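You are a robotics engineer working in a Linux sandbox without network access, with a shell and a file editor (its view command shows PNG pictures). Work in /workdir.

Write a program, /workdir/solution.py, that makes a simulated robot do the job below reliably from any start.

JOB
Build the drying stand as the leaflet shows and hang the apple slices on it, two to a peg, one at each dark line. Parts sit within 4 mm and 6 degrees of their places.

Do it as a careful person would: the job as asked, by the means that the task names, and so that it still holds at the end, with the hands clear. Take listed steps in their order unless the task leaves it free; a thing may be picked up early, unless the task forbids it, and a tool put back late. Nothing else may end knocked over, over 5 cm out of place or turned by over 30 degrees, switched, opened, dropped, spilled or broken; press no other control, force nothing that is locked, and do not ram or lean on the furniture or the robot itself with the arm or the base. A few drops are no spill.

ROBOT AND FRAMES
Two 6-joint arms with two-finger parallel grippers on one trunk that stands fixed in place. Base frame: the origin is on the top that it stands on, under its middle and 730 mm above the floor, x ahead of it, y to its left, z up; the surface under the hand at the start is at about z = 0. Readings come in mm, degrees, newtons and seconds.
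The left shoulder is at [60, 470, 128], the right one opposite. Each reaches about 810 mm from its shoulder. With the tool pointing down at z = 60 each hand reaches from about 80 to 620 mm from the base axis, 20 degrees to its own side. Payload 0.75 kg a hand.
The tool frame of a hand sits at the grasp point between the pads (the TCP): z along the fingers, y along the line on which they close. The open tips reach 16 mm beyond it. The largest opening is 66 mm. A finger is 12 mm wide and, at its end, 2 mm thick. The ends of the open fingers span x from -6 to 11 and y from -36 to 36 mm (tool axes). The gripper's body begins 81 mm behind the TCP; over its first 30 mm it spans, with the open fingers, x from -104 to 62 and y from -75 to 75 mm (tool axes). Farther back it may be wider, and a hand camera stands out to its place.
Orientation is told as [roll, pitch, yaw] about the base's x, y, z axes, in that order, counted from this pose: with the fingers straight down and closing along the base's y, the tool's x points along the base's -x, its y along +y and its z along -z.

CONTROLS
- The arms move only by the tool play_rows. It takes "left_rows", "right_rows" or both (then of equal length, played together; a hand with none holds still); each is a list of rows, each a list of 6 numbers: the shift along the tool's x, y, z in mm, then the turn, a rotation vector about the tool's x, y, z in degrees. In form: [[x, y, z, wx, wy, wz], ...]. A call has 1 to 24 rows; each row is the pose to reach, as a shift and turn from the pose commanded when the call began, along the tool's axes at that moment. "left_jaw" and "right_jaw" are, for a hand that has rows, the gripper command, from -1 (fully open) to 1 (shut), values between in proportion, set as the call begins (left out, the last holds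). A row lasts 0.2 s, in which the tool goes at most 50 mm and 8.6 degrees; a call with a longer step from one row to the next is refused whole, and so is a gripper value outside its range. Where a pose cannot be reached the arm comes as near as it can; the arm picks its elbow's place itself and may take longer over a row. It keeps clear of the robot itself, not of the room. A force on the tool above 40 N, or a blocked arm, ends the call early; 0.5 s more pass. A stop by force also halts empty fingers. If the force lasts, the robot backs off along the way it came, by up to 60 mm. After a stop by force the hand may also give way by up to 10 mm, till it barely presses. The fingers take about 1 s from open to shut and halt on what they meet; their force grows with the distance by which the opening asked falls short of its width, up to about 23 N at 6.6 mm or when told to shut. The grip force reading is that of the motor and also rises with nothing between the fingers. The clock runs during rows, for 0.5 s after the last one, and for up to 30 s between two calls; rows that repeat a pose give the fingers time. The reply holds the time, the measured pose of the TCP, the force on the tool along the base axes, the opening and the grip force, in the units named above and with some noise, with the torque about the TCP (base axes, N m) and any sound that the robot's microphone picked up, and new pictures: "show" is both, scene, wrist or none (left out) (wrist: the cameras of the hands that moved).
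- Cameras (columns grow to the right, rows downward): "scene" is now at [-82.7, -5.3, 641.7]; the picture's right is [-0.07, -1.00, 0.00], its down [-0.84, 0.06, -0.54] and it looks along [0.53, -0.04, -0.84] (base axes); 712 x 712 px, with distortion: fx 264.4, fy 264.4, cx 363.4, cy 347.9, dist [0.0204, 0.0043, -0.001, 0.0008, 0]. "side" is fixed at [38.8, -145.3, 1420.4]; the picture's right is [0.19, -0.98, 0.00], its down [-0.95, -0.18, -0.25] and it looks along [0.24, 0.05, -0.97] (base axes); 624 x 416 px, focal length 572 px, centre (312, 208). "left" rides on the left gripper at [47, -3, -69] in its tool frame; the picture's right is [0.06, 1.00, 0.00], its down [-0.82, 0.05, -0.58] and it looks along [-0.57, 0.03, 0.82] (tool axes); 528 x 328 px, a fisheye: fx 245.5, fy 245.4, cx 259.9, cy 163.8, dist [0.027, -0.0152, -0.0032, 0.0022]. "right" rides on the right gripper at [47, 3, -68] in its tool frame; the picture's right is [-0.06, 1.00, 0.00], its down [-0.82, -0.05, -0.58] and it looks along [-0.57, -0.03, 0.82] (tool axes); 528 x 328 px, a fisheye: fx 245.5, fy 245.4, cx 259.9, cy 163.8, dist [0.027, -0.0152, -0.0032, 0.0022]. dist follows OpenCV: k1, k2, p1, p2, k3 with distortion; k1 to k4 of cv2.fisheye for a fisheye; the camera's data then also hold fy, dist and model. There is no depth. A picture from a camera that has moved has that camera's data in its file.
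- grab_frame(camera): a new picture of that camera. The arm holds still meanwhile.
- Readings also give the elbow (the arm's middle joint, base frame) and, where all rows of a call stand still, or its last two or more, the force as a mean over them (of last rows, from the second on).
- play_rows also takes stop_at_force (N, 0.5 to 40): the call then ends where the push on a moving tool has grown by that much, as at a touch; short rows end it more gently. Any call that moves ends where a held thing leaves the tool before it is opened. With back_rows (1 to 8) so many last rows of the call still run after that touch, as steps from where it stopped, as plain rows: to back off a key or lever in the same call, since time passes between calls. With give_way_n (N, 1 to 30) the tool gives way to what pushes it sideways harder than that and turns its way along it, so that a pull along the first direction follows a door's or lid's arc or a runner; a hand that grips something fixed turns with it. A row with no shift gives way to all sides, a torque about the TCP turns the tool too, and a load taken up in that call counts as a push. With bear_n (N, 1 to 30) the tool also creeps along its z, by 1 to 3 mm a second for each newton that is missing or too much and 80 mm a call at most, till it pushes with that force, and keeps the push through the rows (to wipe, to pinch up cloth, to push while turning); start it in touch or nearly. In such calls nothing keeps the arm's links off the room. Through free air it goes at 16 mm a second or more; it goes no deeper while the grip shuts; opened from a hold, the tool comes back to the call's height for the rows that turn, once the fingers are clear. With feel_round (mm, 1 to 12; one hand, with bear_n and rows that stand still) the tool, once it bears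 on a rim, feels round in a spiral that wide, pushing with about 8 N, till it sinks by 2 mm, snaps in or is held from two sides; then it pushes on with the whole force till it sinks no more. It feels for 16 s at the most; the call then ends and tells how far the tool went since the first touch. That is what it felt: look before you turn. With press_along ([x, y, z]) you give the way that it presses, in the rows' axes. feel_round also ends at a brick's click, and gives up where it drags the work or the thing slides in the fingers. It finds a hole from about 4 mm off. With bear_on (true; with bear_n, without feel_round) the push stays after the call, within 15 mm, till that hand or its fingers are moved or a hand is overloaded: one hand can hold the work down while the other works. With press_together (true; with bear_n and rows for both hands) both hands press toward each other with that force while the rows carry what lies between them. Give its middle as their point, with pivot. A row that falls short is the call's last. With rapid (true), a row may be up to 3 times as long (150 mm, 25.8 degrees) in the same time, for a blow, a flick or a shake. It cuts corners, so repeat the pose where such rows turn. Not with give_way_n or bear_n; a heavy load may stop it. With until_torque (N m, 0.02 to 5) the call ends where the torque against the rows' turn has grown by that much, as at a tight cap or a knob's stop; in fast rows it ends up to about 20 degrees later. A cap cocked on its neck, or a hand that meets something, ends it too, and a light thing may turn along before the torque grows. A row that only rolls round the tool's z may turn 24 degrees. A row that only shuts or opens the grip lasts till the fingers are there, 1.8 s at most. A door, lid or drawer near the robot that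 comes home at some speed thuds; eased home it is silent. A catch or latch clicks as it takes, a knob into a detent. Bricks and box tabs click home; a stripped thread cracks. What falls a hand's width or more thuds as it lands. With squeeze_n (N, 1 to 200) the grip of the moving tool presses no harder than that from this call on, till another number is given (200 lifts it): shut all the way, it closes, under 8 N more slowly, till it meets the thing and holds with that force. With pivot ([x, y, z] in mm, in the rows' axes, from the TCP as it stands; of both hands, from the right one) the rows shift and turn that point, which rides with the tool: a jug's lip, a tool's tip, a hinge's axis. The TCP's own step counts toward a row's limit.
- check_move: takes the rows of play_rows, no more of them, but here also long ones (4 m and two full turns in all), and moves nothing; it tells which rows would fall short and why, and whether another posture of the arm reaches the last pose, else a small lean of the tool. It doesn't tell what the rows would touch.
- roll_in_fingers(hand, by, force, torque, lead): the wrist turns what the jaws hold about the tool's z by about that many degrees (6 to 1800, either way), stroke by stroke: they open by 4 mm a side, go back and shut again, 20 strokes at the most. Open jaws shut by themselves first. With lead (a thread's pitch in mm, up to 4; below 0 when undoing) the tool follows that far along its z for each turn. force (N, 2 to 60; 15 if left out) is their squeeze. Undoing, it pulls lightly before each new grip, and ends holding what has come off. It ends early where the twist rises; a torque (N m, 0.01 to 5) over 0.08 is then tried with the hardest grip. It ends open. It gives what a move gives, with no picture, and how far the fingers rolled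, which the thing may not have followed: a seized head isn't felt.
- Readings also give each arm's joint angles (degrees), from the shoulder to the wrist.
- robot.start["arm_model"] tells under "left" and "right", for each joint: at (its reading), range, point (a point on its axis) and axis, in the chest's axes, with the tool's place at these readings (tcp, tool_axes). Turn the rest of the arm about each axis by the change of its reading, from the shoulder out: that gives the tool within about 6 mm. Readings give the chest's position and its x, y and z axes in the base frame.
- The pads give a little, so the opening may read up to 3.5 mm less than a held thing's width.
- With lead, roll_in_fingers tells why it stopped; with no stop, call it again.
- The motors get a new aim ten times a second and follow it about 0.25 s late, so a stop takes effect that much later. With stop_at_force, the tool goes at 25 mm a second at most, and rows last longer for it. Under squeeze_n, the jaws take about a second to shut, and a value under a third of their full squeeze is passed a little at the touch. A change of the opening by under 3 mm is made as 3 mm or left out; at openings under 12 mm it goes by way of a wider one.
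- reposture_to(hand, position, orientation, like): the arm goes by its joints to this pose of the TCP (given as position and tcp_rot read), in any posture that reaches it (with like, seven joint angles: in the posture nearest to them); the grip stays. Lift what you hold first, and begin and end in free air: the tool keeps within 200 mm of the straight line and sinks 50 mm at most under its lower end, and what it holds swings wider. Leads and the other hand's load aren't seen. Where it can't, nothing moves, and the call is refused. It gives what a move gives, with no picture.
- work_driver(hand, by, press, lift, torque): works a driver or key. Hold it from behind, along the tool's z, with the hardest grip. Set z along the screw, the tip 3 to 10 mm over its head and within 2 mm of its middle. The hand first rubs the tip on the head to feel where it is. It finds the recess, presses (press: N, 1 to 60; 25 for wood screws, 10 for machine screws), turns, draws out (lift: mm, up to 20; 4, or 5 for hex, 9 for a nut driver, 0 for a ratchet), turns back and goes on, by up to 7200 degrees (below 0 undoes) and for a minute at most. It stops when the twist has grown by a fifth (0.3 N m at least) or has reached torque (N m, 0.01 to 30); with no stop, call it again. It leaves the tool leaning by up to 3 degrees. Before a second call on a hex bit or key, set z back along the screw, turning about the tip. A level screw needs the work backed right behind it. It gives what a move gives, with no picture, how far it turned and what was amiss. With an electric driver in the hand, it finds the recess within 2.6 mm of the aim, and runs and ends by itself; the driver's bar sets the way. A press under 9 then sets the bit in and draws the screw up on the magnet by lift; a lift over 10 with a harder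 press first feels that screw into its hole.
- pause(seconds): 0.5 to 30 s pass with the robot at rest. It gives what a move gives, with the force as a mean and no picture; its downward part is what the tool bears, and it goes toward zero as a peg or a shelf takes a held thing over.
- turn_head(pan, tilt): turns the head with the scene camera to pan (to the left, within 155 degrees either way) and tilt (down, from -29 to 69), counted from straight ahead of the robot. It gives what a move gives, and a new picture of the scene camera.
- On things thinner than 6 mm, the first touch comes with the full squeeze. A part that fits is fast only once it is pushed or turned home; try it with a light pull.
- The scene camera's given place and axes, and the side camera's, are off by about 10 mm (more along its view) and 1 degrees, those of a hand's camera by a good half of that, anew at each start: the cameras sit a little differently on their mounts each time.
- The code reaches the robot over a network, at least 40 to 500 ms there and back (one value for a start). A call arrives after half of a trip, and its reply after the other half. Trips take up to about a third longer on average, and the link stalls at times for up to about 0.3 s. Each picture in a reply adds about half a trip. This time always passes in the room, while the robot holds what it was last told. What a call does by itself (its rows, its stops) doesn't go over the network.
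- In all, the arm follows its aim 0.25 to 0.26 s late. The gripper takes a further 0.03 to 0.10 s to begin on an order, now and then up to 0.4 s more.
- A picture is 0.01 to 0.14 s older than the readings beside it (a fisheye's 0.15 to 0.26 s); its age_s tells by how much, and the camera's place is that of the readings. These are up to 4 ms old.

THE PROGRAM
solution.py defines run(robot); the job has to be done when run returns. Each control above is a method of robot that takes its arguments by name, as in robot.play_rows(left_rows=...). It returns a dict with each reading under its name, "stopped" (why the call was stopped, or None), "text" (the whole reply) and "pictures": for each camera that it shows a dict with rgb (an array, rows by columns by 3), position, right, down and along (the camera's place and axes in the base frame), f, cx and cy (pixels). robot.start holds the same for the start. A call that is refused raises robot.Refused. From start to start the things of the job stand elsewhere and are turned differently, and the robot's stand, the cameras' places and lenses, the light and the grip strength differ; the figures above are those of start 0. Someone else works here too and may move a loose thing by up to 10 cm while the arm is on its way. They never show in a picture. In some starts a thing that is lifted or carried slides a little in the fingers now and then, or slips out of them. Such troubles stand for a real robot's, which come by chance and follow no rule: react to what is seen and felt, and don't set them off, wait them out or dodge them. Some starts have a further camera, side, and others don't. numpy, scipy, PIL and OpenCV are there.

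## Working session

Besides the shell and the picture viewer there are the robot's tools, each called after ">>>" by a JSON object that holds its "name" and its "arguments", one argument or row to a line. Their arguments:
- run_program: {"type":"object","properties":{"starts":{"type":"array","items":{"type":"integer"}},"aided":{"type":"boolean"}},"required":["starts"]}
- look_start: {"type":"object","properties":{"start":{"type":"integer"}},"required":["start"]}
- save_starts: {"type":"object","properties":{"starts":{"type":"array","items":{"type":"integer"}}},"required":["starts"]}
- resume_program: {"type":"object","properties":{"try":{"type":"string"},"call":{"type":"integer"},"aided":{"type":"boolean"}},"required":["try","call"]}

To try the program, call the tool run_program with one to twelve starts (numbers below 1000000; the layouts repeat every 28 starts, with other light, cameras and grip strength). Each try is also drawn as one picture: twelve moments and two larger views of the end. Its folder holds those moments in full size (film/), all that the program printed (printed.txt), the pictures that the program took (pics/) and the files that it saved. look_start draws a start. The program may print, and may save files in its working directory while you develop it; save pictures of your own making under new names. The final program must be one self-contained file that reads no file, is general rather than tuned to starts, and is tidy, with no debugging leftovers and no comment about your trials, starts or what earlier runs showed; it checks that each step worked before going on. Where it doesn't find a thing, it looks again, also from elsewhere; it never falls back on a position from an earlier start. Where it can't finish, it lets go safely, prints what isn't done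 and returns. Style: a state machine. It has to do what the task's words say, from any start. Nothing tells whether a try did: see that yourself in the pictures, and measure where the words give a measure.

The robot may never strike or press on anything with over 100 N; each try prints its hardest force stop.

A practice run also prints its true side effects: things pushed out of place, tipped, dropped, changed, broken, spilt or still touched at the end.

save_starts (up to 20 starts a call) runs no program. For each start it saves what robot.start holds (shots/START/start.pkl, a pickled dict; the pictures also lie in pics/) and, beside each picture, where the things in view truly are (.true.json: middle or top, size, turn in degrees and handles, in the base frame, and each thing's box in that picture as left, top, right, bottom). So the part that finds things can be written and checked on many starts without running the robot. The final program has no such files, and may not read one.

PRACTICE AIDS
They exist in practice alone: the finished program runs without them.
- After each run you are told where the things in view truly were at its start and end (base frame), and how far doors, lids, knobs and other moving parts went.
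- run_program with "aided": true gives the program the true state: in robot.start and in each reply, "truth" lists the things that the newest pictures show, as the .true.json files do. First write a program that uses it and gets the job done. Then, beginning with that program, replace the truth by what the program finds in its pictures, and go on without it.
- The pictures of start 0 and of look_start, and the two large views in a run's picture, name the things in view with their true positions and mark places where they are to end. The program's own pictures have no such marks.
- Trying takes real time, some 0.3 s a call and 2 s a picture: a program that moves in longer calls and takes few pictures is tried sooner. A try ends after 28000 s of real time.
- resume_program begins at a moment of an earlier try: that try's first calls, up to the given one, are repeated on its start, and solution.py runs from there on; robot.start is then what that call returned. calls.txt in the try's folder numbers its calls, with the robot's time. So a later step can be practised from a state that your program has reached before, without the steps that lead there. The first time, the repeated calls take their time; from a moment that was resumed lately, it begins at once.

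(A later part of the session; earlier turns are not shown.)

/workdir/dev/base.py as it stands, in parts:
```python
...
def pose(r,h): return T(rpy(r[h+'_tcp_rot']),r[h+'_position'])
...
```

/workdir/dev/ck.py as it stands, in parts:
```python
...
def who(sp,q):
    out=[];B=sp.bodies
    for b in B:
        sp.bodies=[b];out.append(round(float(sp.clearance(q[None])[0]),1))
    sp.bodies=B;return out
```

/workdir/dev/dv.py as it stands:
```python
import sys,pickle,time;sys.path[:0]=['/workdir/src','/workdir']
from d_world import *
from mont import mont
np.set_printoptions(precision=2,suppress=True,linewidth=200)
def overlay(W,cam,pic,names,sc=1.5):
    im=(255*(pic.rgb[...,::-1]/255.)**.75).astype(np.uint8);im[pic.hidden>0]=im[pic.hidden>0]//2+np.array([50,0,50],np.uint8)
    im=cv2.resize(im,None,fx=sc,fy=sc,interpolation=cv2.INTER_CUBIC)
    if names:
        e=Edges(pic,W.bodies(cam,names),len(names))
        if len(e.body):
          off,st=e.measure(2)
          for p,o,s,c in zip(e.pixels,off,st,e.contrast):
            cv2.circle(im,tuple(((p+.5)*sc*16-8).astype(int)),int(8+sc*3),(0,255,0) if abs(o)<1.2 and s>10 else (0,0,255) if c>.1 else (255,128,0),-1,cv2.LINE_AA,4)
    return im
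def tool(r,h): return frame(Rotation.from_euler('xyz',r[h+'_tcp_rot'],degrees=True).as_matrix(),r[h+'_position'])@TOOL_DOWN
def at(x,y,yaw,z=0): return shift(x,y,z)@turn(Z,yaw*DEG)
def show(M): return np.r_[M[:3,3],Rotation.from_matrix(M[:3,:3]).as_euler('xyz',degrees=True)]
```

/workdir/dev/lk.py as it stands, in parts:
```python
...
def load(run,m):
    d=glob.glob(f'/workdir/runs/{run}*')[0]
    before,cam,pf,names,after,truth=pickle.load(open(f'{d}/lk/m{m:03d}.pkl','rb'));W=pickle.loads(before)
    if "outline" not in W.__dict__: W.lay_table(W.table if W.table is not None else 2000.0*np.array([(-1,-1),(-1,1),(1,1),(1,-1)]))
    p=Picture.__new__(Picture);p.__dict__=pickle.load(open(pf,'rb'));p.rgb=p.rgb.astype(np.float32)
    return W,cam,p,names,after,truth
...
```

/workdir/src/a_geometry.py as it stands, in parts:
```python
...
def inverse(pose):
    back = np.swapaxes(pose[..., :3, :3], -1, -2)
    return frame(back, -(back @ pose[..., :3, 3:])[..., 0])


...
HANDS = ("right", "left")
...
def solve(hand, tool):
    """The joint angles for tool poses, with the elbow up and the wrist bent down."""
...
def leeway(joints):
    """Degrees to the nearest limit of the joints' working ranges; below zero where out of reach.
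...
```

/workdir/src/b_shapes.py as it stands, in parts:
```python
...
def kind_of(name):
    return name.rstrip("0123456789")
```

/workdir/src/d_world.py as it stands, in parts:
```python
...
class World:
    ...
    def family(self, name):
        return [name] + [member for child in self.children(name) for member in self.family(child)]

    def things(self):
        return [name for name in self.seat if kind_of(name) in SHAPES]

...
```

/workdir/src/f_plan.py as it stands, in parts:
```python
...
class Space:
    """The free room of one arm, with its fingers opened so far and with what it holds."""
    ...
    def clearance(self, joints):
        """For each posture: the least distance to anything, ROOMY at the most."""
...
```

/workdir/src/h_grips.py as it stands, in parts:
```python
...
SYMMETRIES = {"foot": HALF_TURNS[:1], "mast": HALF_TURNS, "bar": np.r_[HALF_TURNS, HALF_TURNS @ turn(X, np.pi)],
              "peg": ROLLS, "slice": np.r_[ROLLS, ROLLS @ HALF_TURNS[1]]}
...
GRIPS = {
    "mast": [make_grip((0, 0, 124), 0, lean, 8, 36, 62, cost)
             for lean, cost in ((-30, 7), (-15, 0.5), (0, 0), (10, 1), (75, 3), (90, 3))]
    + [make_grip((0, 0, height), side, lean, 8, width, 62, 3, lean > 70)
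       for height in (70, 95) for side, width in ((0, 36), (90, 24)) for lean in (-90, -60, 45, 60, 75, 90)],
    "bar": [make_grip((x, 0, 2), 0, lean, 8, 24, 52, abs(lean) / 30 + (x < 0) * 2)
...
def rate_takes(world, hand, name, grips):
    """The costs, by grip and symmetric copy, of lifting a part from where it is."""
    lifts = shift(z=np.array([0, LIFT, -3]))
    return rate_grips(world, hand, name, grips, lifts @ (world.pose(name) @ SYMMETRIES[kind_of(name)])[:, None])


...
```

View /workdir/v/a.png

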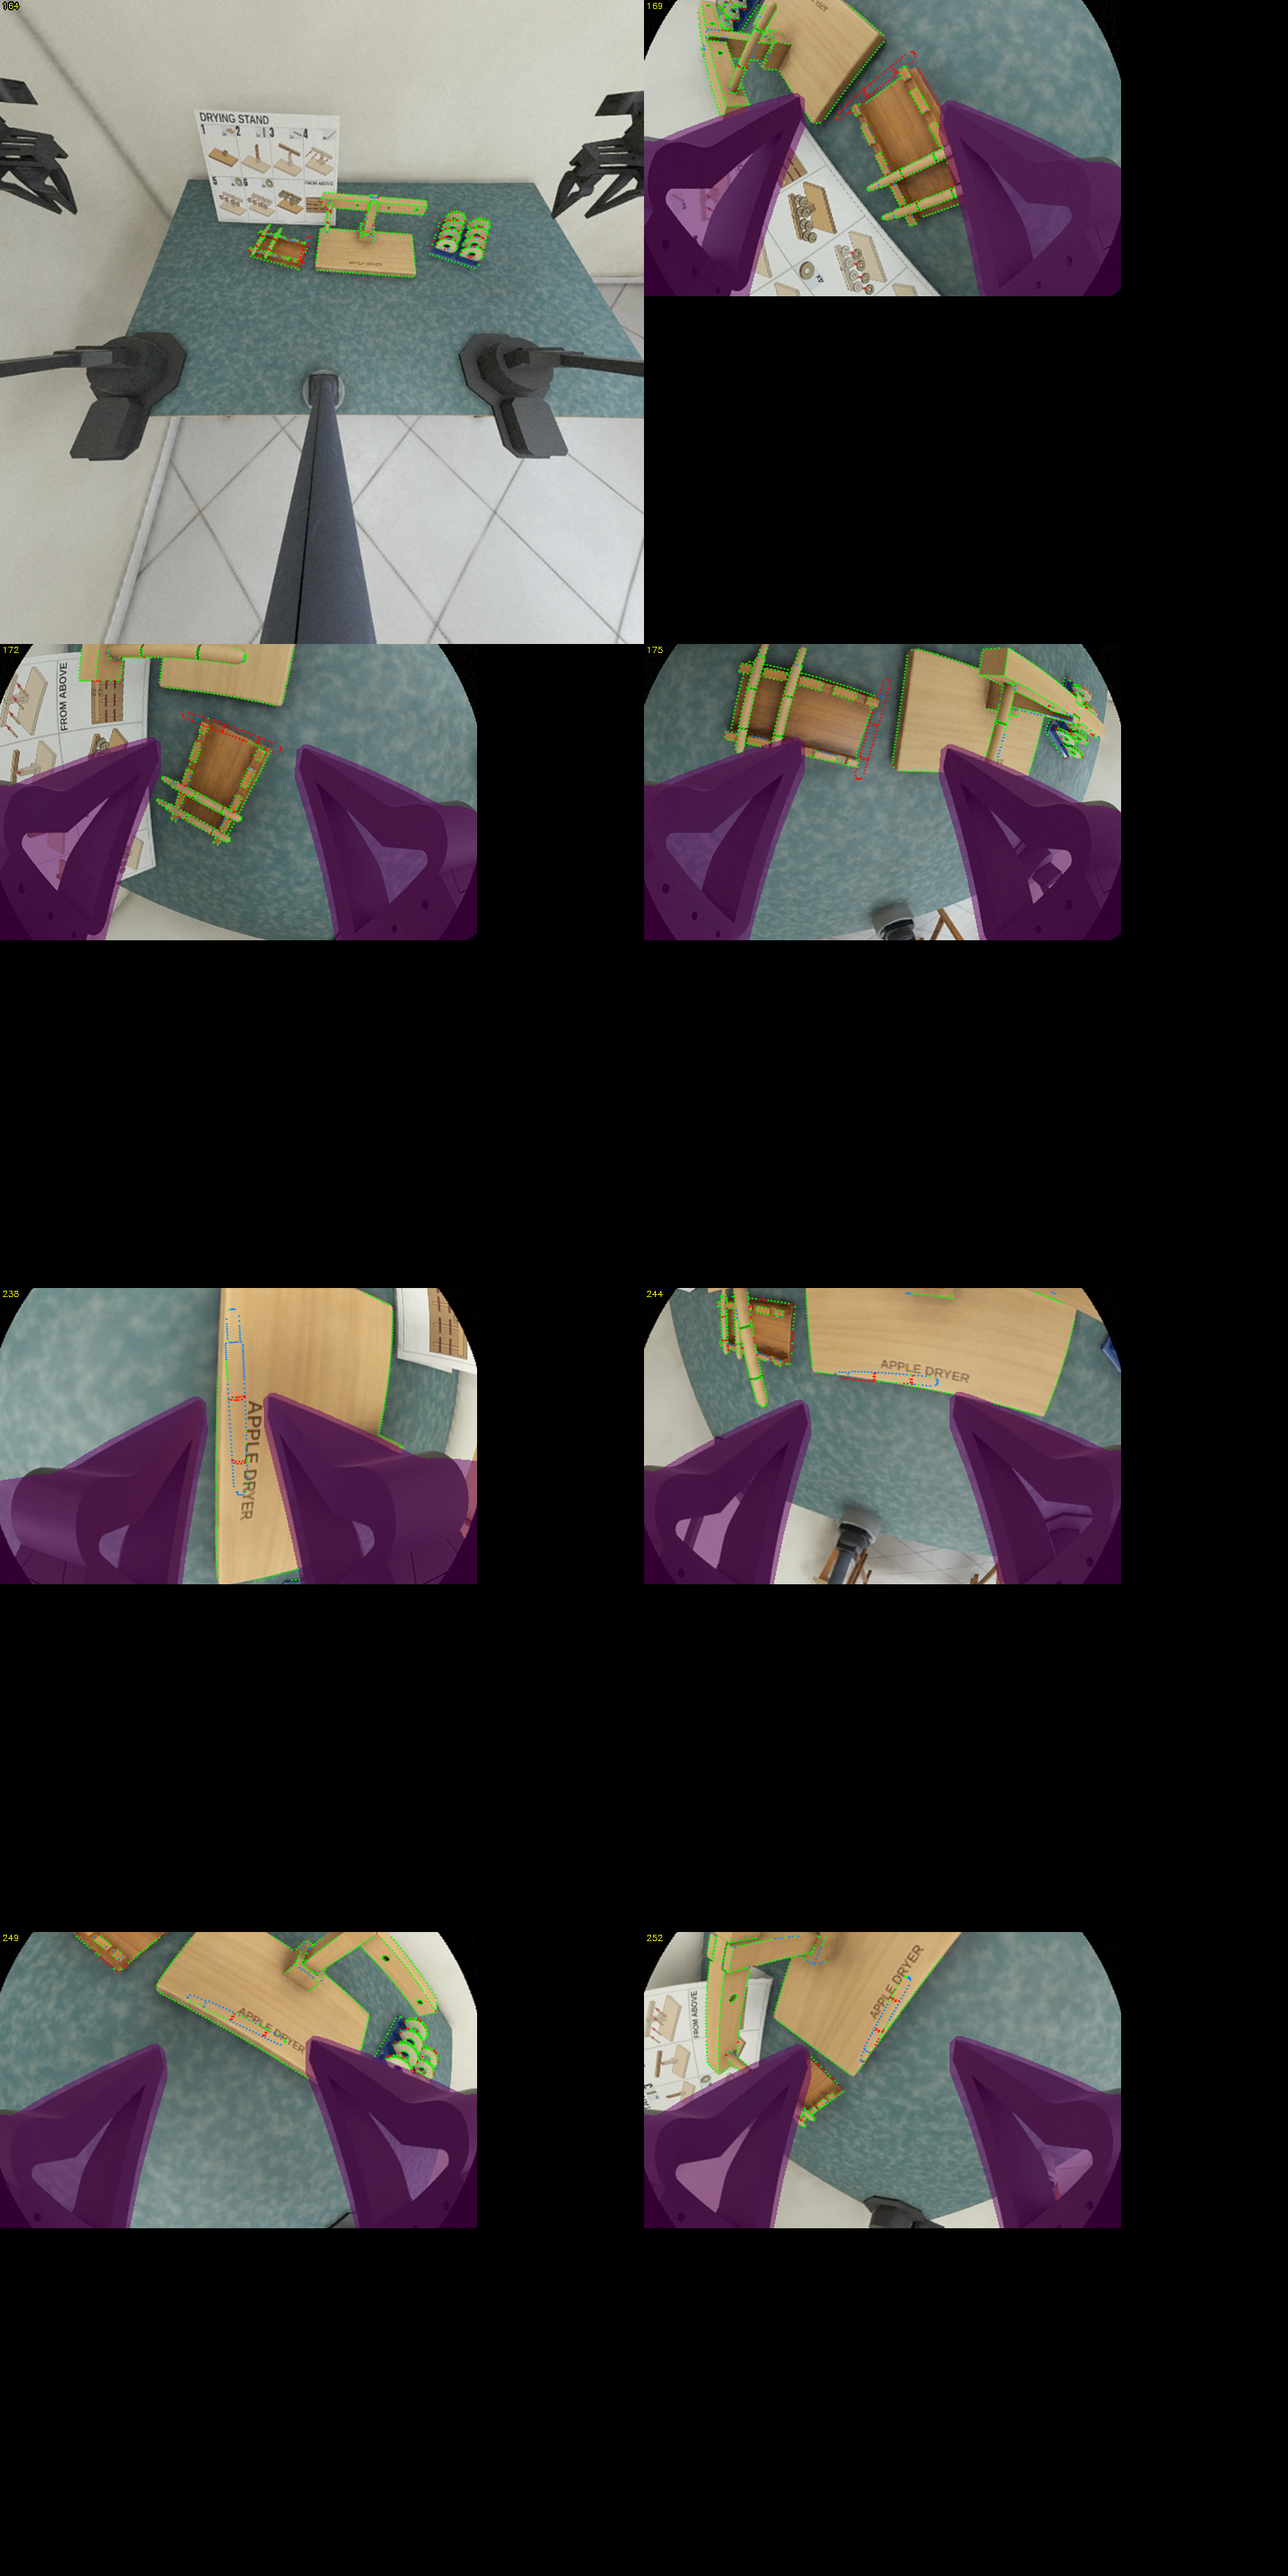

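```bash
cd /workdir; for s in 3 7 14 24 20; do echo "== $s"; grep -n -i -E "trouble|drop|undone" runs/041_start$s/log.txt | cut -c1-110| head -24; done; cat src/e_search.py
```

```text
== 3
1:will drop at ['hole 4', 'inner line of peg 1']
184:DROPPED peg3 [425.  86.  89.]
185:Trouble in BRING: dropped on purpose
418:Trouble in PICK: no hand can bring a peg to the hole 1
537:Trouble in PICK: no hand can bring a peg to the hole 1
623:Trouble in PICK: no hand can bring a peg to the hole 1
720:Trouble in PICK: no hand can bring a peg to the hole 1
840:Trouble in PICK: no hand can bring a peg to the hole 1
976:Trouble in PICK: no hand can bring a peg to the hole 1
1083:Trouble in PICK: no hand can bring a peg to the hole 1
1192:Trouble in PICK: no hand can bring a peg to the hole 1
1337:Trouble in PICK: no hand can bring a peg to the hole 1
1470:Trouble in PICK: no hand can bring a peg to the hole 1
1542:Trouble in PICK: no hand can bring a peg to the hole 1
1547:undone ['hole 1', 'inner line of peg 2', 'inner line of peg 4', 'inner line of peg 1', 'inner line of peg
== 7
1:will drop at ['hole 4', 'outer line of peg 3']
329:DROPPED peg0 [309. -42.  84.]
330:Trouble in BRING: dropped on purpose
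429:Trouble in PICK: no hand can bring a peg to the hole 4
537:Trouble in PICK: no hand can bring a peg to the hole 4
658:Trouble in PICK: no hand can bring a peg to the hole 4
769:Trouble in PICK: no hand can bring a peg to the hole 4
879:Trouble in PICK: no hand can bring a peg to the hole 4
998:Trouble in PICK: no hand can bring a peg to the hole 4
1131:Trouble in PICK: no hand can bring a peg to the hole 4
1238:Trouble in PICK: no hand can bring a peg to the hole 4
1345:Trouble in PICK: no hand can bring a peg to the hole 4
1452:Trouble in PICK: no hand can bring a peg to the hole 4
1457:undone ['hole 4', 'inner line of peg 3', 'inner line of peg 1', 'inner line of peg 4', 'inner line of peg
== 14
1:will drop at ['hole 1', 'inner line of peg 4']
364:DROPPED peg0 [421. 224.  72.]
365:Trouble in HAND_OVER: dropped on purpose
550:DROPPED slice7 [ 541. -109.  227.]
551:Trouble in BRING: dropped on purpose
913:Trouble in PICK: no hand can bring a slice to the outer line of peg 3
978:Trouble in PICK: no hand can bring a slice to the outer line of peg 3
1061:Trouble in PICK: no hand can bring a slice to the outer line of peg 3
1120:Trouble in PICK: no hand can bring a slice to the outer line of peg 3
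1185:Trouble in PICK: no hand can bring a slice to the outer line of peg 3
1256:Trouble in PICK: no hand can bring a slice to the outer line of peg 3
1315:Trouble in PICK: no hand can bring a slice to the outer line of peg 3
1374:Trouble in PICK: no hand can bring a slice to the outer line of peg 3
1433:Trouble in PICK: no hand can bring a slice to the outer line of peg 3
1522:Trouble in PICK: no hand can bring a slice to the outer line of peg 3
1587:Trouble in PICK: no hand can bring a slice to the outer line of peg 3
1592:undone ['outer line of peg 3']
== 24
1:will drop at ['hole 2', 'inner line of peg 2', 'socket']
100:DROPPED mast [ 371. -192.  111.]
101:Trouble in BRING: dropped on purpose
439:Trouble in SEEK: the bar is nowhere to be seen
603:Trouble in PICK: no hand can bring a mast to the socket
718:Trouble in PICK: no hand can bring a mast to the socket
855:Trouble in PICK: no hand can bring a mast to the socket
966:Trouble in PICK: no hand can bring a mast to the socket
1101:Trouble in PICK: no hand can bring a mast to the socket
1212:Trouble in PICK: no hand can bring a mast to the socket
1347:Trouble in PICK: no hand can bring a mast to the socket
1470:Trouble in PICK: no hand can bring a mast to the socket
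1594:Trouble in PICK: no hand can bring a mast to the socket
1599:undone ['socket', 'fork', 'hole 1', 'hole 2', 'hole 3', 'hole 4', 'inner line of peg 3', 'inner line of p
== 20
1:will drop at ['hole 4', 'inner line of peg 2', 'socket']
100:DROPPED mast [ 213. -100.   67.]
101:Trouble in BRING: dropped on purpose
228:Trouble in PICK: the mast is not where it should be
485:DROPPED peg3 [442.  52. 120.]
486:Trouble in BRING: dropped on purpose
621:Trouble in PICK: the peg3 is not where it should be
667:Trouble in PUSH: the peg3 is not where it should be
733:Trouble in PUSH: the peg3 is not where it should be
758:Trouble in PUSH: the peg3 is not where it should be
777:Trouble in LINE_UP: the peg3 is not where it should be
890:Trouble in PICK: the peg3 is not where it should be
1141:DROPPED slice0 [ 549. -196.  171.]
1142:Trouble in BRING: dropped on purpose
1254:Trouble in HAND_OVER: the fingers missed the slice0
1525:Trouble in SEEK: the slice0 is nowhere to be seen
1719:Trouble in SEEK: the slice0 is nowhere to be seen
1988:Trouble in SEEK: the slice0 is nowhere to be seen
2538:undone ['inner line of peg 2']
from d_world import *

# ---------------------------------------------------------------- finding things afresh

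MORE_TINTS = ((BLUE, (-0.3, 0.36, 0.05)), (PEEL, (0.9, -0.15, -0.05)), (BLACK, (-0.04, 0.12, -0.12)))
FAINT_EDGE = 0.02
LABEL = [(x, y, BOARD_TOP) for x, y in ((-56, -68), (56, -68), (56, -52), (-56, -52))]
LOOKALIKES = {WOOD: (SHADE, FLESH), FLESH: (PEEL, WOOD), BLUE: (FLESH, PEEL), BROWN: (WOOD, SHADE)}


def lying(kind, *attitudes):
    """For each attitude, the pose in which a thing rests on the table, with its middle over the origin."""
    corners = [carry(attitude, SHAPES[kind].bounds) for attitude in attitudes]
    return [shift(*-np.r_[ends.mean(0)[:2], ends[:, Z].min()]) @ attitude for ends, attitude in zip(corners, attitudes)]


UPRIGHT, ON_SIDE, ON_END = np.eye(4), turn(X, np.pi / 2), turn(Y, np.pi / 2)
LYING = {"mast": lying("mast", UPRIGHT, ON_SIDE, ON_END), "bar": lying("bar", UPRIGHT, ON_SIDE),
         "slice": lying("slice", ON_SIDE), **{kind: lying(kind, UPRIGHT) for kind in ("peg", "foot", "rest", "rack")}}
FLIPS = {kind: shift(*SHAPES[kind].middle) @ turn(X, np.array(angles)) @ shift(*-SHAPES[kind].middle)
         for kind, angles in {"mast": (0, np.pi), "peg": (0, np.pi), "bar": (0,), "slice": (0,)}.items()}


def resting(kind):
    """The ways in which a loose part may lie: on the table or on the board; a slice may also stand in the rack."""
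    ways = LYING[kind] + [shift(z=BOARD_TOP) @ way for way in LYING[kind]]
    return ways + [shift(z=SLICE_RADIUS + 7)] * (kind == "slice")


class Search:
    """Finds things anywhere in a picture by their colours; what is known already is blanked out."""

    def __init__(self, picture, eye):
        self.picture, self.eye, self.open = picture, eye, picture.hidden == 0
        tints = picture.tints(0.6) + TINTS[TABLE] - self.table_tint()
        colours, samples = zip(*enumerate(TINTS), *MORE_TINTS)
        self.colours = np.array(colours)[np.argmin([((tints - np.float32(s)) ** 2).sum(-1) for s in samples], 0)]
        self.fresh = np.zeros(self.open.shape, np.uint8)

    def pixels(self, points):
        return self.picture.pixels(carry(inverse(self.eye), points))

    def on_level(self, pixels, height):
        rays = self.picture.rays(pixels) @ self.eye[:3, :3].T
        return self.eye[:3, 3] + rays * ((height - self.eye[Z, 3]) / np.minimum(rays[:, Z], -0.05))[:, None]

    def spots(self):
        """Where the rays of every fourth row and column meet the table's level."""
        rows, columns = np.mgrid[:self.open.shape[0]:4, :self.open.shape[1]:4]
        return self.on_level(np.c_[columns.ravel(), rows.ravel()], 0)[:, :2].reshape(*rows.shape, 2)

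    def table_tint(self):
        """The tint that the table has in this picture, judged from the part right before the robot."""
        near = (abs(self.spots() - (300, 0)) < (300, 500)).all(-1) & self.open[::4, ::4]
        tints, usual = self.picture.tints(0.6)[::4, ::4][near], TINTS[TABLE]
        for bound in (0.5, 0.3, 0.15, 0.15):
            alike = np.linalg.norm((tints - usual)[:, :2], axis=1) < bound
            usual = np.median(tints[alike], 0) if alike.any() else usual
        return usual

    def patch(self, colour, least):
        """Where the larger patches of a colour would lie on the table."""
        mask = cv2.morphologyEx(((self.colours == colour) & self.open).astype(np.uint8), cv2.MORPH_OPEN, np.ones((7, 7)))
        _, labels, stats, _ = cv2.connectedComponentsWithStats(mask)
        areas = stats[:, cv2.CC_STAT_AREA] * (np.arange(len(stats)) > 0)
        rows, columns = np.nonzero((areas > max(200, least * areas.max()))[labels])
        return self.on_level(np.c_[columns, rows], 0)[:, :2].astype(np.float32)

    def table_outline(self):
        """The corners of the table top, as far as the picture shows it."""
        return cv2.boxPoints(cv2.minAreaRect(self.patch(TABLE, 0.05)))

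    def leaflet(self):
        """The leaflet's pose, from the long edge of its white face that is nearest to the camera."""
        spots = self.patch(WHITE, 0.3)
        if not len(spots):
            return None
        corners = cv2.approxPolyDP(cv2.convexHull(spots), 8, True)[:, 0]
        a, b = max(zip(corners, np.roll(corners, -1, 0)), key=lambda ends: ends[0][Y] - ends[1][Y])
        half = SHAPES["leaflet"].bounds[1]
        return shift(*b) @ turn(Z, np.arctan2(*(b - a)[::-1])) @ shift(-half[X], half[Y])

    def keep_to(self, outline):
        inside = (inside_outline(outline, self.spots()) > 15).astype(np.uint8)
        self.open &= cv2.resize(inside, self.open.shape[::-1]) > 0

    def covered(self, world, names):
        """Which pixels these things take up, with a margin."""
        mask = np.zeros(self.open.shape, np.uint8)
        for name, pose in zip(names, world.poses(names)):
            for low, high in SHAPES[kind_of(name)].hull:
                points = self.pixels(carry(pose, list(itertools.product(*np.linspace(low - 3, high + 3, 5).T))))
                cv2.fillConvexPoly(mask, cv2.convexHull(np.clip(points, -3000, 3000).round().astype(np.int32)), 1)
        return cv2.dilate(mask, np.ones((3, 3))) > 0

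    def blank(self, world, names):
        self.open &= ~self.covered(world, names)

    def blank_for(self, kind, world, known):
        """Blanks out what could be taken for a thing of this kind. On the board, only new edges can tell of it."""
        colour = SHAPES[kind].colour
        self.keep_to(world.outline)
        self.blank(world, [name for name in known if SHAPES[kind_of(name)].colour in (colour, WHITE, *LOOKALIKES[colour])])
        old = self.picture.hidden | self.covered(world, [name for name in known if name != "foot"])
        edges = Edges(self.picture, [(SHAPES["foot"], inverse(self.eye) @ world.pose("foot"))], 1)
        old[tuple(edges.pixels.round().astype(int).T[::-1])] = 1
        cv2.fillConvexPoly(old, self.pixels(carry(world.pose("foot"), LABEL)).clip(-3000, 3000).astype(np.int32), 1)
        self.fresh = self.covered(world, ["foot"]) & (cv2.dilate(old, np.ones((5, 5))) == 0) & (self.colours != TABLE)

    def has_colour(self, shape, pose):
        """Whether most of what shows of a thing at this pose has the thing's colour."""
        points = carry(inverse(self.eye) @ pose, shape.filling(150))
        columns, rows = self.picture.pixels(points[self.picture.shows(points)]).round().astype(int).T
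        return np.isin(self.colours[rows, columns], (shape.colour, *LOOKALIKES[shape.colour])).sum() > 0.7 * len(rows)

    def rater(self, shape):
        """A function that tells, with some blur, how much the picture speaks for a thing at each of many poses."""
        alike = (self.colours == shape.colour) + np.float32(0.6) * np.isin(self.colours, LOOKALIKES[shape.colour])
        odds = alike * self.open - (self.colours == TABLE) * (self.picture.hidden == 0)
        down, right = np.gradient(self.picture.tints(0.6)[..., 2])
        grain = (right + 1j * down) ** 2 / np.maximum(right ** 2 + down ** 2, FAINT_EDGE ** 2) * self.fresh
        maps = np.pad(np.dstack([odds, grain.real, grain.imag])[1:-1, 1:-1], ((1, 1), (1, 1), (0, 0))).astype(np.float32)
        solid = np.r_[shape.filling(80), RANDOM.choice(shape.points, 80)]
        lengths = np.bincount(shape.piece)[shape.piece]
        rim = RANDOM.choice(np.nonzero(lengths > 0.4 * lengths.max())[0], 80)

        def rate(poses, blur):
            blurred, views = cv2.GaussianBlur(maps, (0, 0), blur), inverse(self.eye) @ poses
            score = sample(blurred, self.picture.pixels(carry(views, solid)))[..., 0].mean(1)
            if self.fresh.any():
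                points, along = carry(views, shape.points[rim]), shape.along[rim] @ np.swapaxes(views[:, :3, :3], 1, 2)
                points += shape.radius[rim, None] * unit(np.cross(along, points))
                pixels = self.picture.pixels(points)
                tangent = unit(self.picture.pixels(points + 0.1 * along) - pixels) @ (1, -1j)
                score -= (sample(blurred, pixels) @ (0, 1, 1j) * tangent ** 2).real.mean(1)
            return score

        return rate


def find(searches, kind, ways, count=1, loose=0, near=None):
    """For each way to lie, the best poses of a thing that is shifted and turned; if loose, also raised and tilted.

    The search starts from the thing's colour in the first picture, and from all round a point that it may be near.
    """
    shape, first, found = SHAPES[kind], searches[0], []
    raters, centre = [search.rater(shape) for search in searches], shift(*-shape.middle)
    freedom = np.array([1, 1, loose, loose, loose, 1]) / np.repeat([1, shape.size], 3)
    spots = np.argwhere((first.colours == shape.colour) & first.open)[:, ::-1]
    for way in ways if len(spots) or near is not None else ():
        tries = turn(Z, RANDOM.uniform(-np.pi, np.pi, 5000)) @ way
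        shown = carry(tries, RANDOM.choice(shape.points, (len(tries), 1)))[:, 0]
        seeds = [first.on_level(RANDOM.choice(spots, len(tries)), shown[:, Z])] if len(spots) else []
        seeds += [] if near is None else [RANDOM.normal(near, 70, shown.shape)]
        tries = np.concatenate([shift(*(seed - shown)[:, :2].T) @ tries for seed in seeds]) @ inverse(centre)
        for scale in (25, 15, 10, 6, 4, 3, 2, 1):
            scores = sum(rate(tries @ centre, 0.6 + 0.1 * scale) for rate in raters)
            chosen = distinct(tries[:, :3, 3], scores, 15 + scale if scale > 1 else 0.7 * shape.size, 25)
            best, tries = tries[chosen], np.repeat(tries[chosen], 30, 0)
            steps = twist(RANDOM.normal(0, scale * freedom, (len(tries), 6)))
            tries = np.r_[best, frame(steps[:, :3, :3] @ tries[:, :3, :3], steps[:, :3, 3] + tries[:, :3, 3])]
        found += list(zip(scores[chosen], best @ centre))[:count]
    return [pose for _, pose in sorted(found, key=lambda entry: -entry[0])]


def distinct(places, scores, apart, count):
    """The numbers of the best scores whose places lie apart from each other."""
    chosen, scores = [], scores.copy()
    while len(chosen) < count and scores.max() > -np.inf:
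        chosen.append(scores.argmax())
        scores[np.linalg.norm(places - places[chosen[-1]], axis=1) < apart] = -np.inf
    return chosen


def inside_outline(outline, points):
    """How far points lie inside each side of a convex outline, at the least."""
    sides = unit(np.roll(outline, 1, 0) - outline) @ np.array([[0, 1.0], [-1, 0]])
    sides *= np.sign(((outline.mean(0) - outline) * sides).sum(1))[:, None]
    return ((points[..., None, :2] - outline) * sides).sum(-1).min(-1)
```

```bash
cd /workdir; for s in 3 7 14 24; do ls runs/041_start$s/film | tail -2; done; python - <<'E'
import cv2,glob
ims=[]
for s in (3,7,14,24):
    f=sorted(glob.glob(f'/workdir/runs/041_start{s}/pics/*scene*.png'))[-1]
    im=cv2.imread(f)[170:400,170:560]
    ims.append(cv2.resize(im,None,fx=2,fy=2,interpolation=cv2.INTER_CUBIC))
import numpy as np
cv2.imwrite('/workdir/v/a.png',np.vstack([np.hstack(ims[:2]),np.hstack(ims[2:])]))
E
```

```text
10_1121s.png
11_1165s.png
10_841s.png
11_927s.png
10_1824s.png
11_1927s.png
10_847s.png
11_911s.png
```

View /workdir/v/a.png

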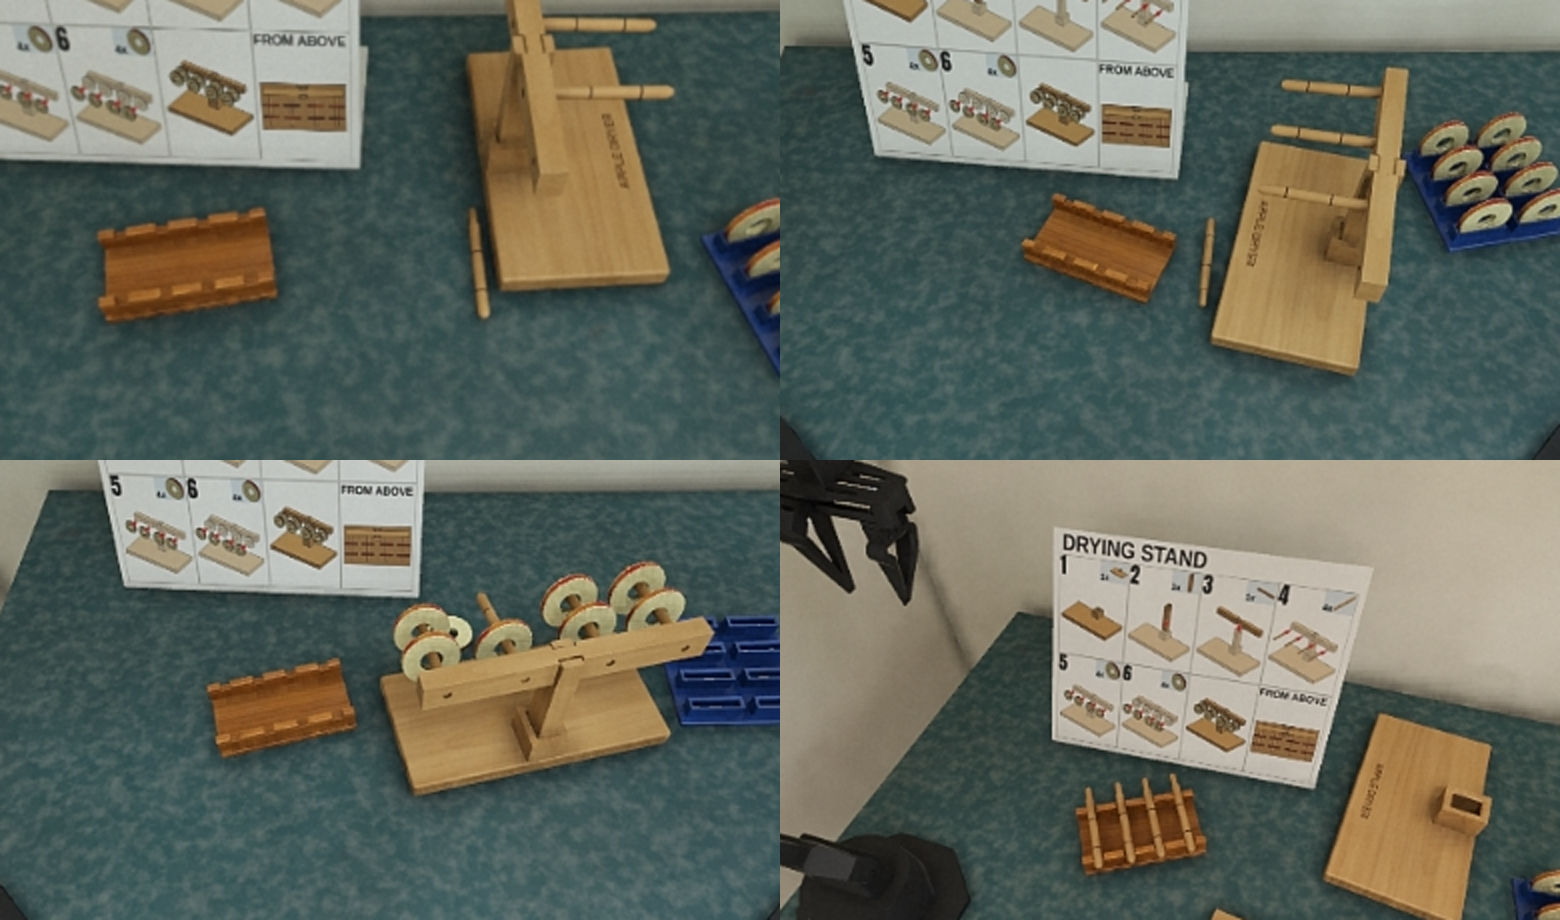

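```bash
cd /workdir; cat dev/t52.py; cat dev/ck.py; cat src/f_plan.py; grep -n "PEG_\|TENON\|SLICE_\|CORE_" src/b_shapes.py | head -20
```

```text
from dry import *
rng=np.random.default_rng(int(sys.argv[1]))
for kind,name,goal in ((('mast','mast','socket'),('bar','bar','fork'),('peg','peg1','hole 3'),('slice','slice3','inner line of peg 3')))[int(sys.argv[2]):]:
  for wi,way in enumerate(resting(kind)):
    out=[];t=time.time()
    while len(out)<8:
        n=rng.integers(28);W=lay_world(n);filled={'ground':'foot'}
        order=working_order(W.pose('foot'))
        for k in order[:order.index(goal)]:
            p=PLACES[k];m=[m for m in W.things() if kind_of(m)==p.kind and m not in filled.values() and m!=name][0]
            W.put(m,filled[p.on],p.seat,spread(1,1));filled[k]=m
        low=carry(way,SHAPES[kind].bounds)[:,2].min()
        if 20<low<30: pose=W.pose('foot')@at(rng.uniform(-130,130),rng.uniform(-70,70),rng.uniform(0,360))@way
        elif low>5: break
        else: pose=at(rng.uniform(200,550),rng.uniform(-400,300),rng.uniform(0,360))@way
        if not W.has_room(kind,pose,[m for m in W.things() if m!=name]): continue
        W.put(name,None,pose,spread(1,1));p=PLACES[goal];base=W.pose(filled[p.on])
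        pl=plan_picking(W,name,p,base)
        if np.isinf(pl.cost): out.append('NO');continue
        W.put(name,pl.hand,inverse(pl.grip.pose),spread(1,1))
        pp=plan_putting(W,pl.hand,name,pl.grip,p,base);s=pl.hand[0].upper()
        if pp.hand!=pl.hand: s+='>' if plan_meeting(W,pl.hand,name,pl.grip,pp.grip) else '>NOMEET'
        out.append(s+'%.0f'%pl.cost)
    print(kind,wi,*out,'%.0fs'%(time.time()-t))
from dv import *
import glob,i_job as J
from i_job import *
def ck(run,tag):
    f=sorted(glob.glob(f'/workdir/runs/{run}*/ck/*{tag}*'))[0];return pickle.load(open(f,'rb'))[1]
def who(sp,q):
    out=[];B=sp.bodies
    for b in B:
        sp.bodies=[b];out.append(round(float(sp.clearance(q[None])[0]),1))
    sp.bodies=B;return out
from e_search import *

# ---------------------------------------------------------------- planning moves

ROOMY = 40
TRAVEL_MARGIN = 22
JOINT_LEVERS = np.array([500, 500, 400, 150, 200, 100])
BODY_BALLS = np.array([(x, y, -88, 22) for x in (-15, 15) for y in (-60, -30, 0, 30, 60)]
                      + [(-5, 0, -120, 38), (0, 0, -160, 46), (0, 0, -200, 48), (-90, 0, -118, 34),
                         (-50, 0, -125, 25), (52, 0, -78, 19), (42, 0, -100, 24)], float)
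LINK_BALLS = {1: np.array([(0, 0, z, 50) for z in (215, 290)], float),
              2: np.array([(x, 0, 0, 50) for x in (0, 60, 120, 180, 240)], float)}


def gripper_balls(opening):
    """Balls (x, y, z, radius) that fill the gripper."""
    balls = [(22, 17, -52, 12)]
    for depth in (1.5, 7, 15, 26, 41, 59, 76):
        (x0, x1), y = finger_section(depth)
        radius = np.ptp(y) / 2
        balls += [(x, np.mean(y), 16 - depth, radius) for x in np.linspace(x0 + radius, x1 - radius, 3)]
    balls = np.array(balls) + (0, opening / 2, 0, 0)
    return np.r_[balls, balls * (1, -1, 1, 1), BODY_BALLS]


def load_balls(shape, seat):
    """Balls that cover a held thing."""
    size = np.ptp(shape.bounds, axis=0)
    counts = np.ceil(size / max(size.min(), 12) - 0.3).astype(int)
    cells = (np.array(list(np.ndindex(*counts))) + 0.5) * size / counts + shape.bounds[0]
    return np.c_[carry(seat, cells), np.full(len(cells), 0.7 * (size / counts).max())]


class Space:
    """The free room of one arm, with its fingers opened so far and with what it holds."""

    def __init__(self, world, hand, opening, ignore=(), other_arm=True):
        self.hand, self.wall = hand, world.table.bounds[1, X]
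        held = world.children(hand)
        self.balls = np.concatenate([gripper_balls(opening)] + [
            load_balls(SHAPES[kind_of(name)], world.seat[name]) for name in held if name not in ignore])
        names = [name for name in world.things() if name not in held and name not in ignore]
        self.bodies = [(SHAPES[kind_of(name)], pose) for name, pose in zip(names, world.poses(names))]
        self.bodies += [(TRUNK_SHAPE, np.eye(4))] + (world.arm_bodies(OTHER[hand]) if other_arm else [])

    def clearance(self, joints):
        """For each posture: the least distance to anything, ROOMY at the most."""
        frames = links(self.hand, joints)
        parts = [(frames[-1], self.balls)] + [(frames[link], balls) for link, balls in LINK_BALLS.items()]
        centres = np.concatenate([carry(pose, balls[:, :3]) for pose, balls in parts], -2)
        radii = np.concatenate([balls[:, 3] for _, balls in parts]) + 0 * centres[..., Z]
        free = np.minimum(np.minimum(centres[..., Z], self.wall - centres[..., X]) - radii, ROOMY)
        for shape, pose in self.bodies:
            local = carry(inverse(pose), centres)
            near = np.maximum(shape.bounds[0] - local, local - shape.bounds[1]).max(-1) < radii + free
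            free[near] = np.minimum(free[near], shape.distance(local[near]) - radii[near])
        return free.min(-1)

    def route(self, start, goal):
        """Postures from start to goal with free straight ways between them; None if there are none."""
        ends = np.array([start, goal])
        slack = np.minimum(self.clearance(ends), TRAVEL_MARGIN) - 2
        tools = forward(self.hand, ends)
        raised = solve(self.hand, np.concatenate([shift(z=np.array([40, 90, 160])) @ tools[:, None],
                                                  tools[:, None] @ shift(z=np.array([-40, -90]))], 1)).reshape(-1, 6)
        for count, widening in ((0, 0.15), (60, 0.15), (200, 0.1), (200, 0.05), (300, 0.02)):
            blend = start + RANDOM.uniform(0, 1, (count, 1)) * (goal - start)
            nodes = np.r_[raised, blend + RANDOM.normal((0, -15, 0, 0, 0, 0), (20, 20, 20, 15, 20, 30), (count, 6)) * DEG]
            if count:
                nodes = np.r_[nodes, self.way_out(start), self.way_out(goal)]
            nodes = np.r_[ends, nodes[(leeway(nodes) > 0) & self.roomy(nodes, ends, slack, widening)]]
            tightness = (ROOMY - self.clearance(nodes)) / 8 * (count > 0)
            apart = np.linalg.norm((nodes[:, None] - nodes) * JOINT_LEVERS, axis=-1)
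            costs, proved = 30 + apart * (1 + tightness[:, None] + tightness), set()
            for _ in range(150):
                lengths, before = dijkstra(costs, indices=0, return_predecessors=True)
                if np.isinf(lengths[1]):
                    break
                chain = [1]
                while chain[0]:
                    chain.insert(0, before[chain[0]])
                for a, b in set(zip(chain, chain[1:])) - proved:
                    steps = int(apart[a, b] / 12) + 2
                    if not self.roomy(np.linspace(nodes[a], nodes[b], steps), ends, slack, widening).all():
                        costs[a, b] = np.inf
                        break
                    proved.add((a, b))
                else:
                    return nodes[chain]
        return None

    def way_out(self, joints):
        """Postures that lead out of a tight spot, step by step toward more room."""
        way = [joints]
        for _ in range(8):
            tries = way[-1] + 25 * unit(RANDOM.normal(size=(60, 6))) / JOINT_LEVERS
            from_end = np.linalg.norm((tries - joints) * JOINT_LEVERS, axis=1)
            way.append(tries[np.argmax(self.clearance(tries) + 0.1 * from_end + 10 * np.minimum(leeway(tries), 0))])
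        return way[1:]

    def roomy(self, postures, ends, slack, widening):
        """Which postures keep the margin; it may be smaller only near the ends of the whole route."""
        from_ends = np.linalg.norm((postures[:, None] - ends) * JOINT_LEVERS, axis=-1)
        return self.clearance(postures) >= np.minimum((slack + widening * from_ends).min(1), TRAVEL_MARGIN)
13:PEG_RADIUS, PEG_LENGTH, TENON, DARK_LINES = 5.5, 112, 22, (36, 82)
14:SLICE_RADIUS, CORE_RADIUS, SLICE_HALF = 31.2, 11.3, 4
204:    shape.rods = [(5 - PEG_LENGTH, 0, PEG_RADIUS, 0), (-PEG_LENGTH, 0, 3, 0), (-1, TENON - 3, 4, 0), (0, TENON, 2, 0)]
205:    shape.flanks((-PEG_LENGTH, 5 - PEG_LENGTH), (3, PEG_RADIUS))
206:    shape.flanks((5 - PEG_LENGTH, 0), (PEG_RADIUS, PEG_RADIUS))
207:    shape.flanks((0, TENON - 3), (4, 4))
208:    shape.flanks((TENON - 3, TENON), (4, 2))
209:    for y, radius in ((-PEG_LENGTH, 3), (0, PEG_RADIUS), (TENON, 2)):
212:        shape.band(-line, 0.9, PEG_RADIUS, SHADE)
218:    shape.rods = [(-SLICE_HALF, SLICE_HALF, SLICE_RADIUS, CORE_RADIUS)]
219:    shape.flanks((-SLICE_HALF, SLICE_HALF), (SLICE_RADIUS, SLICE_RADIUS), PEEL)
220:    shape.band(0, 2.75, SLICE_RADIUS, PEEL)
222:        for radius in (SLICE_RADIUS, CORE_RADIUS):
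223:            shape.ring((0, side * SLICE_HALF, 0), radius, outward=(0, side, 0))
```

```bash
cd /workdir; cp -r src src_ctx14; cd dev; cat > t95.py <<'E'
from ck import *
for run,name in (('041_start3/','peg3'),('041_start7/','peg0'),('041_start14/','slice7'),('041_start24/','mast')):
    fs=sorted(glob.glob(f'/workdir/runs/{run}ck/*PICK*'));j=pickle.load(open(fs[-1],'rb'))[1];W=j.world
    P=W.pose(name);print(run,name,P[:3,3].round(),'y axis',P[:3,1].round(2),'z',P[:3,2].round(2),'foot',W.pose('foot')[:3,3].round(),W.pose('foot')[:2,0].round(2),'in foot',(inverse(W.pose('foot'))@P)[:3,3].round())
    kind=kind_of(name);grips=GRIPS[kind]
    for hand in HANDS:
        c=rate_takes(W,hand,name,grips)
        poses=W.pose(name)@SYMMETRIES[kind];tools=(poses@np.array([g.pose for g in grips])[:,None]).reshape(-1,4,4)
        q=solve(hand,tools);ok=leeway(q)>0
        sp=Space(W,hand,grips[-1].opening,W.family(name),other_arm=False);cl=sp.clearance(q[ok]) if ok.any() else np.zeros(0)
        print('  ',hand,'feasible',np.isfinite(c).sum(),'reach',ok.sum(),'best clearance',np.sort(cl)[-3:].round(1))
        if len(cl):
            i=np.nonzero(ok)[0][cl.argmax()];print('     ',grips[i//len(poses)].sort,dict(zip([n for n in W.things() if n!=name],who(sp,q[i]))))
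E
python t95.py
```

```text
041_start3/ peg3 [387. -89.   5.] y axis [1.   0.04 0.  ] z [-0. -0.  1.] foot [ 470. -187.   -0.] [1.   0.05] in foot [-78. 102.   5.]
   right feasible 0 reach 941 best clearance [-2.5 -2.5 -2.4]
      ((0, -74, 0), -90, 45) {'leaflet': -1.1, 'foot': -2.4, 'slice0': -1.1, 'slice1': -1.1, 'slice2': -1.1, 'slice3': -1.1, 'slice4': -1.1, 'slice5': -1.1, 'slice6': -1.1, 'slice7': -1.1, 'rack': -1.1, 'peg0': -1.1, 'peg1': -1.1, 'peg2': -1.1, 'rest': -1.1, 'bar': -1.1, 'mast': -1.1}
   left feasible 0 reach 461 best clearance [-2.5 -2.5 -2.4]
      ((0, -74, 0), -90, 45) {'leaflet': -1.1, 'foot': -2.4, 'slice0': -1.1, 'slice1': -1.1, 'slice2': -1.1, 'slice3': -1.1, 'slice4': -1.1, 'slice5': -1.1, 'slice6': -1.1, 'slice7': -1.1, 'rack': -1.1, 'peg0': -1.1, 'peg1': -1.1, 'peg2': -1.1, 'rest': -1.1, 'bar': -1.1, 'mast': -1.1}
041_start7/ peg0 [329. -45.   5.] y axis [-0.99  0.12  0.  ] z [-0.  0. -1.] foot [ 390. -172.    0.] [-0.97  0.24] in foot [  89. -108.    5.]
   right feasible 0 reach 808 best clearance [1.4 1.4 1.4]
      ((0, -34, 0), -90, 0) {'leaflet': 1.4, 'foot': 1.4, 'slice0': 1.4, 'slice1': 1.4, 'slice2': 1.4, 'slice3': 1.4, 'slice4': 1.4, 'slice5': 1.4, 'slice6': 1.4, 'slice7': 1.4, 'rack': 1.4, 'peg1': 1.4, 'peg2': 1.4, 'peg3': 1.4, 'rest': 1.4, 'bar': 1.4, 'mast': 1.4}
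   left feasible 0 reach 457 best clearance [0.4 1.  1. ]
      ((0, -21, 0), -90, 0) {'leaflet': 1.4, 'foot': 1.0, 'slice0': 1.4, 'slice1': 1.4, 'slice2': 1.4, 'slice3': 1.4, 'slice4': 1.4, 'slice5': 1.4, 'slice6': 1.4, 'slice7': 1.4, 'rack': 1.4, 'peg1': 1.4, 'peg2': 1.4, 'peg3': 1.4, 'rest': 1.4, 'bar': 1.4, 'mast': 1.4}
041_start14/ slice7 [530. -78.   3.] y axis [-0.  0.  1.] z [ 0.78 -0.62  0.  ] foot [ 398. -162.    1.] [-0.24  0.97] in foot [  49. -148.    2.]
   right feasible 0 reach 78 best clearance [0.3 1.3 1.7]
      ((0, 0, 21.2), 0, 0) {'leaflet': 1.7, 'foot': 1.7, 'slice0': 1.7, 'slice1': 1.7, 'slice2': 1.7, 'slice3': 1.7, 'slice4': 1.7, 'slice5': 1.7, 'slice6': 1.7, 'rack': 1.7, 'peg0': 1.7, 'peg1': 1.7, 'peg2': 1.7, 'peg3': 1.7, 'rest': 1.7, 'bar': 1.7, 'mast': 1.7}
   left feasible 0 reach 22 best clearance [-78.8 -78.8 -78.8]
      ((0, 0, 21), 0, 0) {'leaflet': -78.8, 'foot': -78.8, 'slice0': -78.8, 'slice1': -78.8, 'slice2': -78.8, 'slice3': -78.8, 'slice4': -78.8, 'slice5': -78.8, 'slice6': -78.8, 'rack': -78.8, 'peg0': -78.8, 'peg1': -78.8, 'peg2': -78.8, 'peg3': -78.8, 'rest': -78.8, 'bar': -78.8, 'mast': -78.8}
041_start24/ mast [191. -95.  12.] y axis [ 0.99 -0.13 -0.  ] z [-0.13 -0.99  0.  ] foot [ 432. -171.    0.] [-0.99  0.11] in foot [248. -49.  12.]
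   right feasible 0 reach 38 best clearance [-14.2 -14.1 -14.1]
      ((0, 0, 124), 0, 90) {'leaflet': 4.3, 'foot': 4.3, 'slice0': 4.3, 'slice1': 4.3, 'slice2': 4.3, 'slice3': 4.3, 'slice4': 4.3, 'slice5': 4.3, 'slice6': 4.3, 'slice7': 4.3, 'rack': 4.3, 'peg0': 4.3, 'peg1': 4.3, 'peg2': 4.3, 'peg3': 4.3, 'rest': 4.3, 'bar': -14.1}
   left feasible 0 reach 0 best clearance []
```

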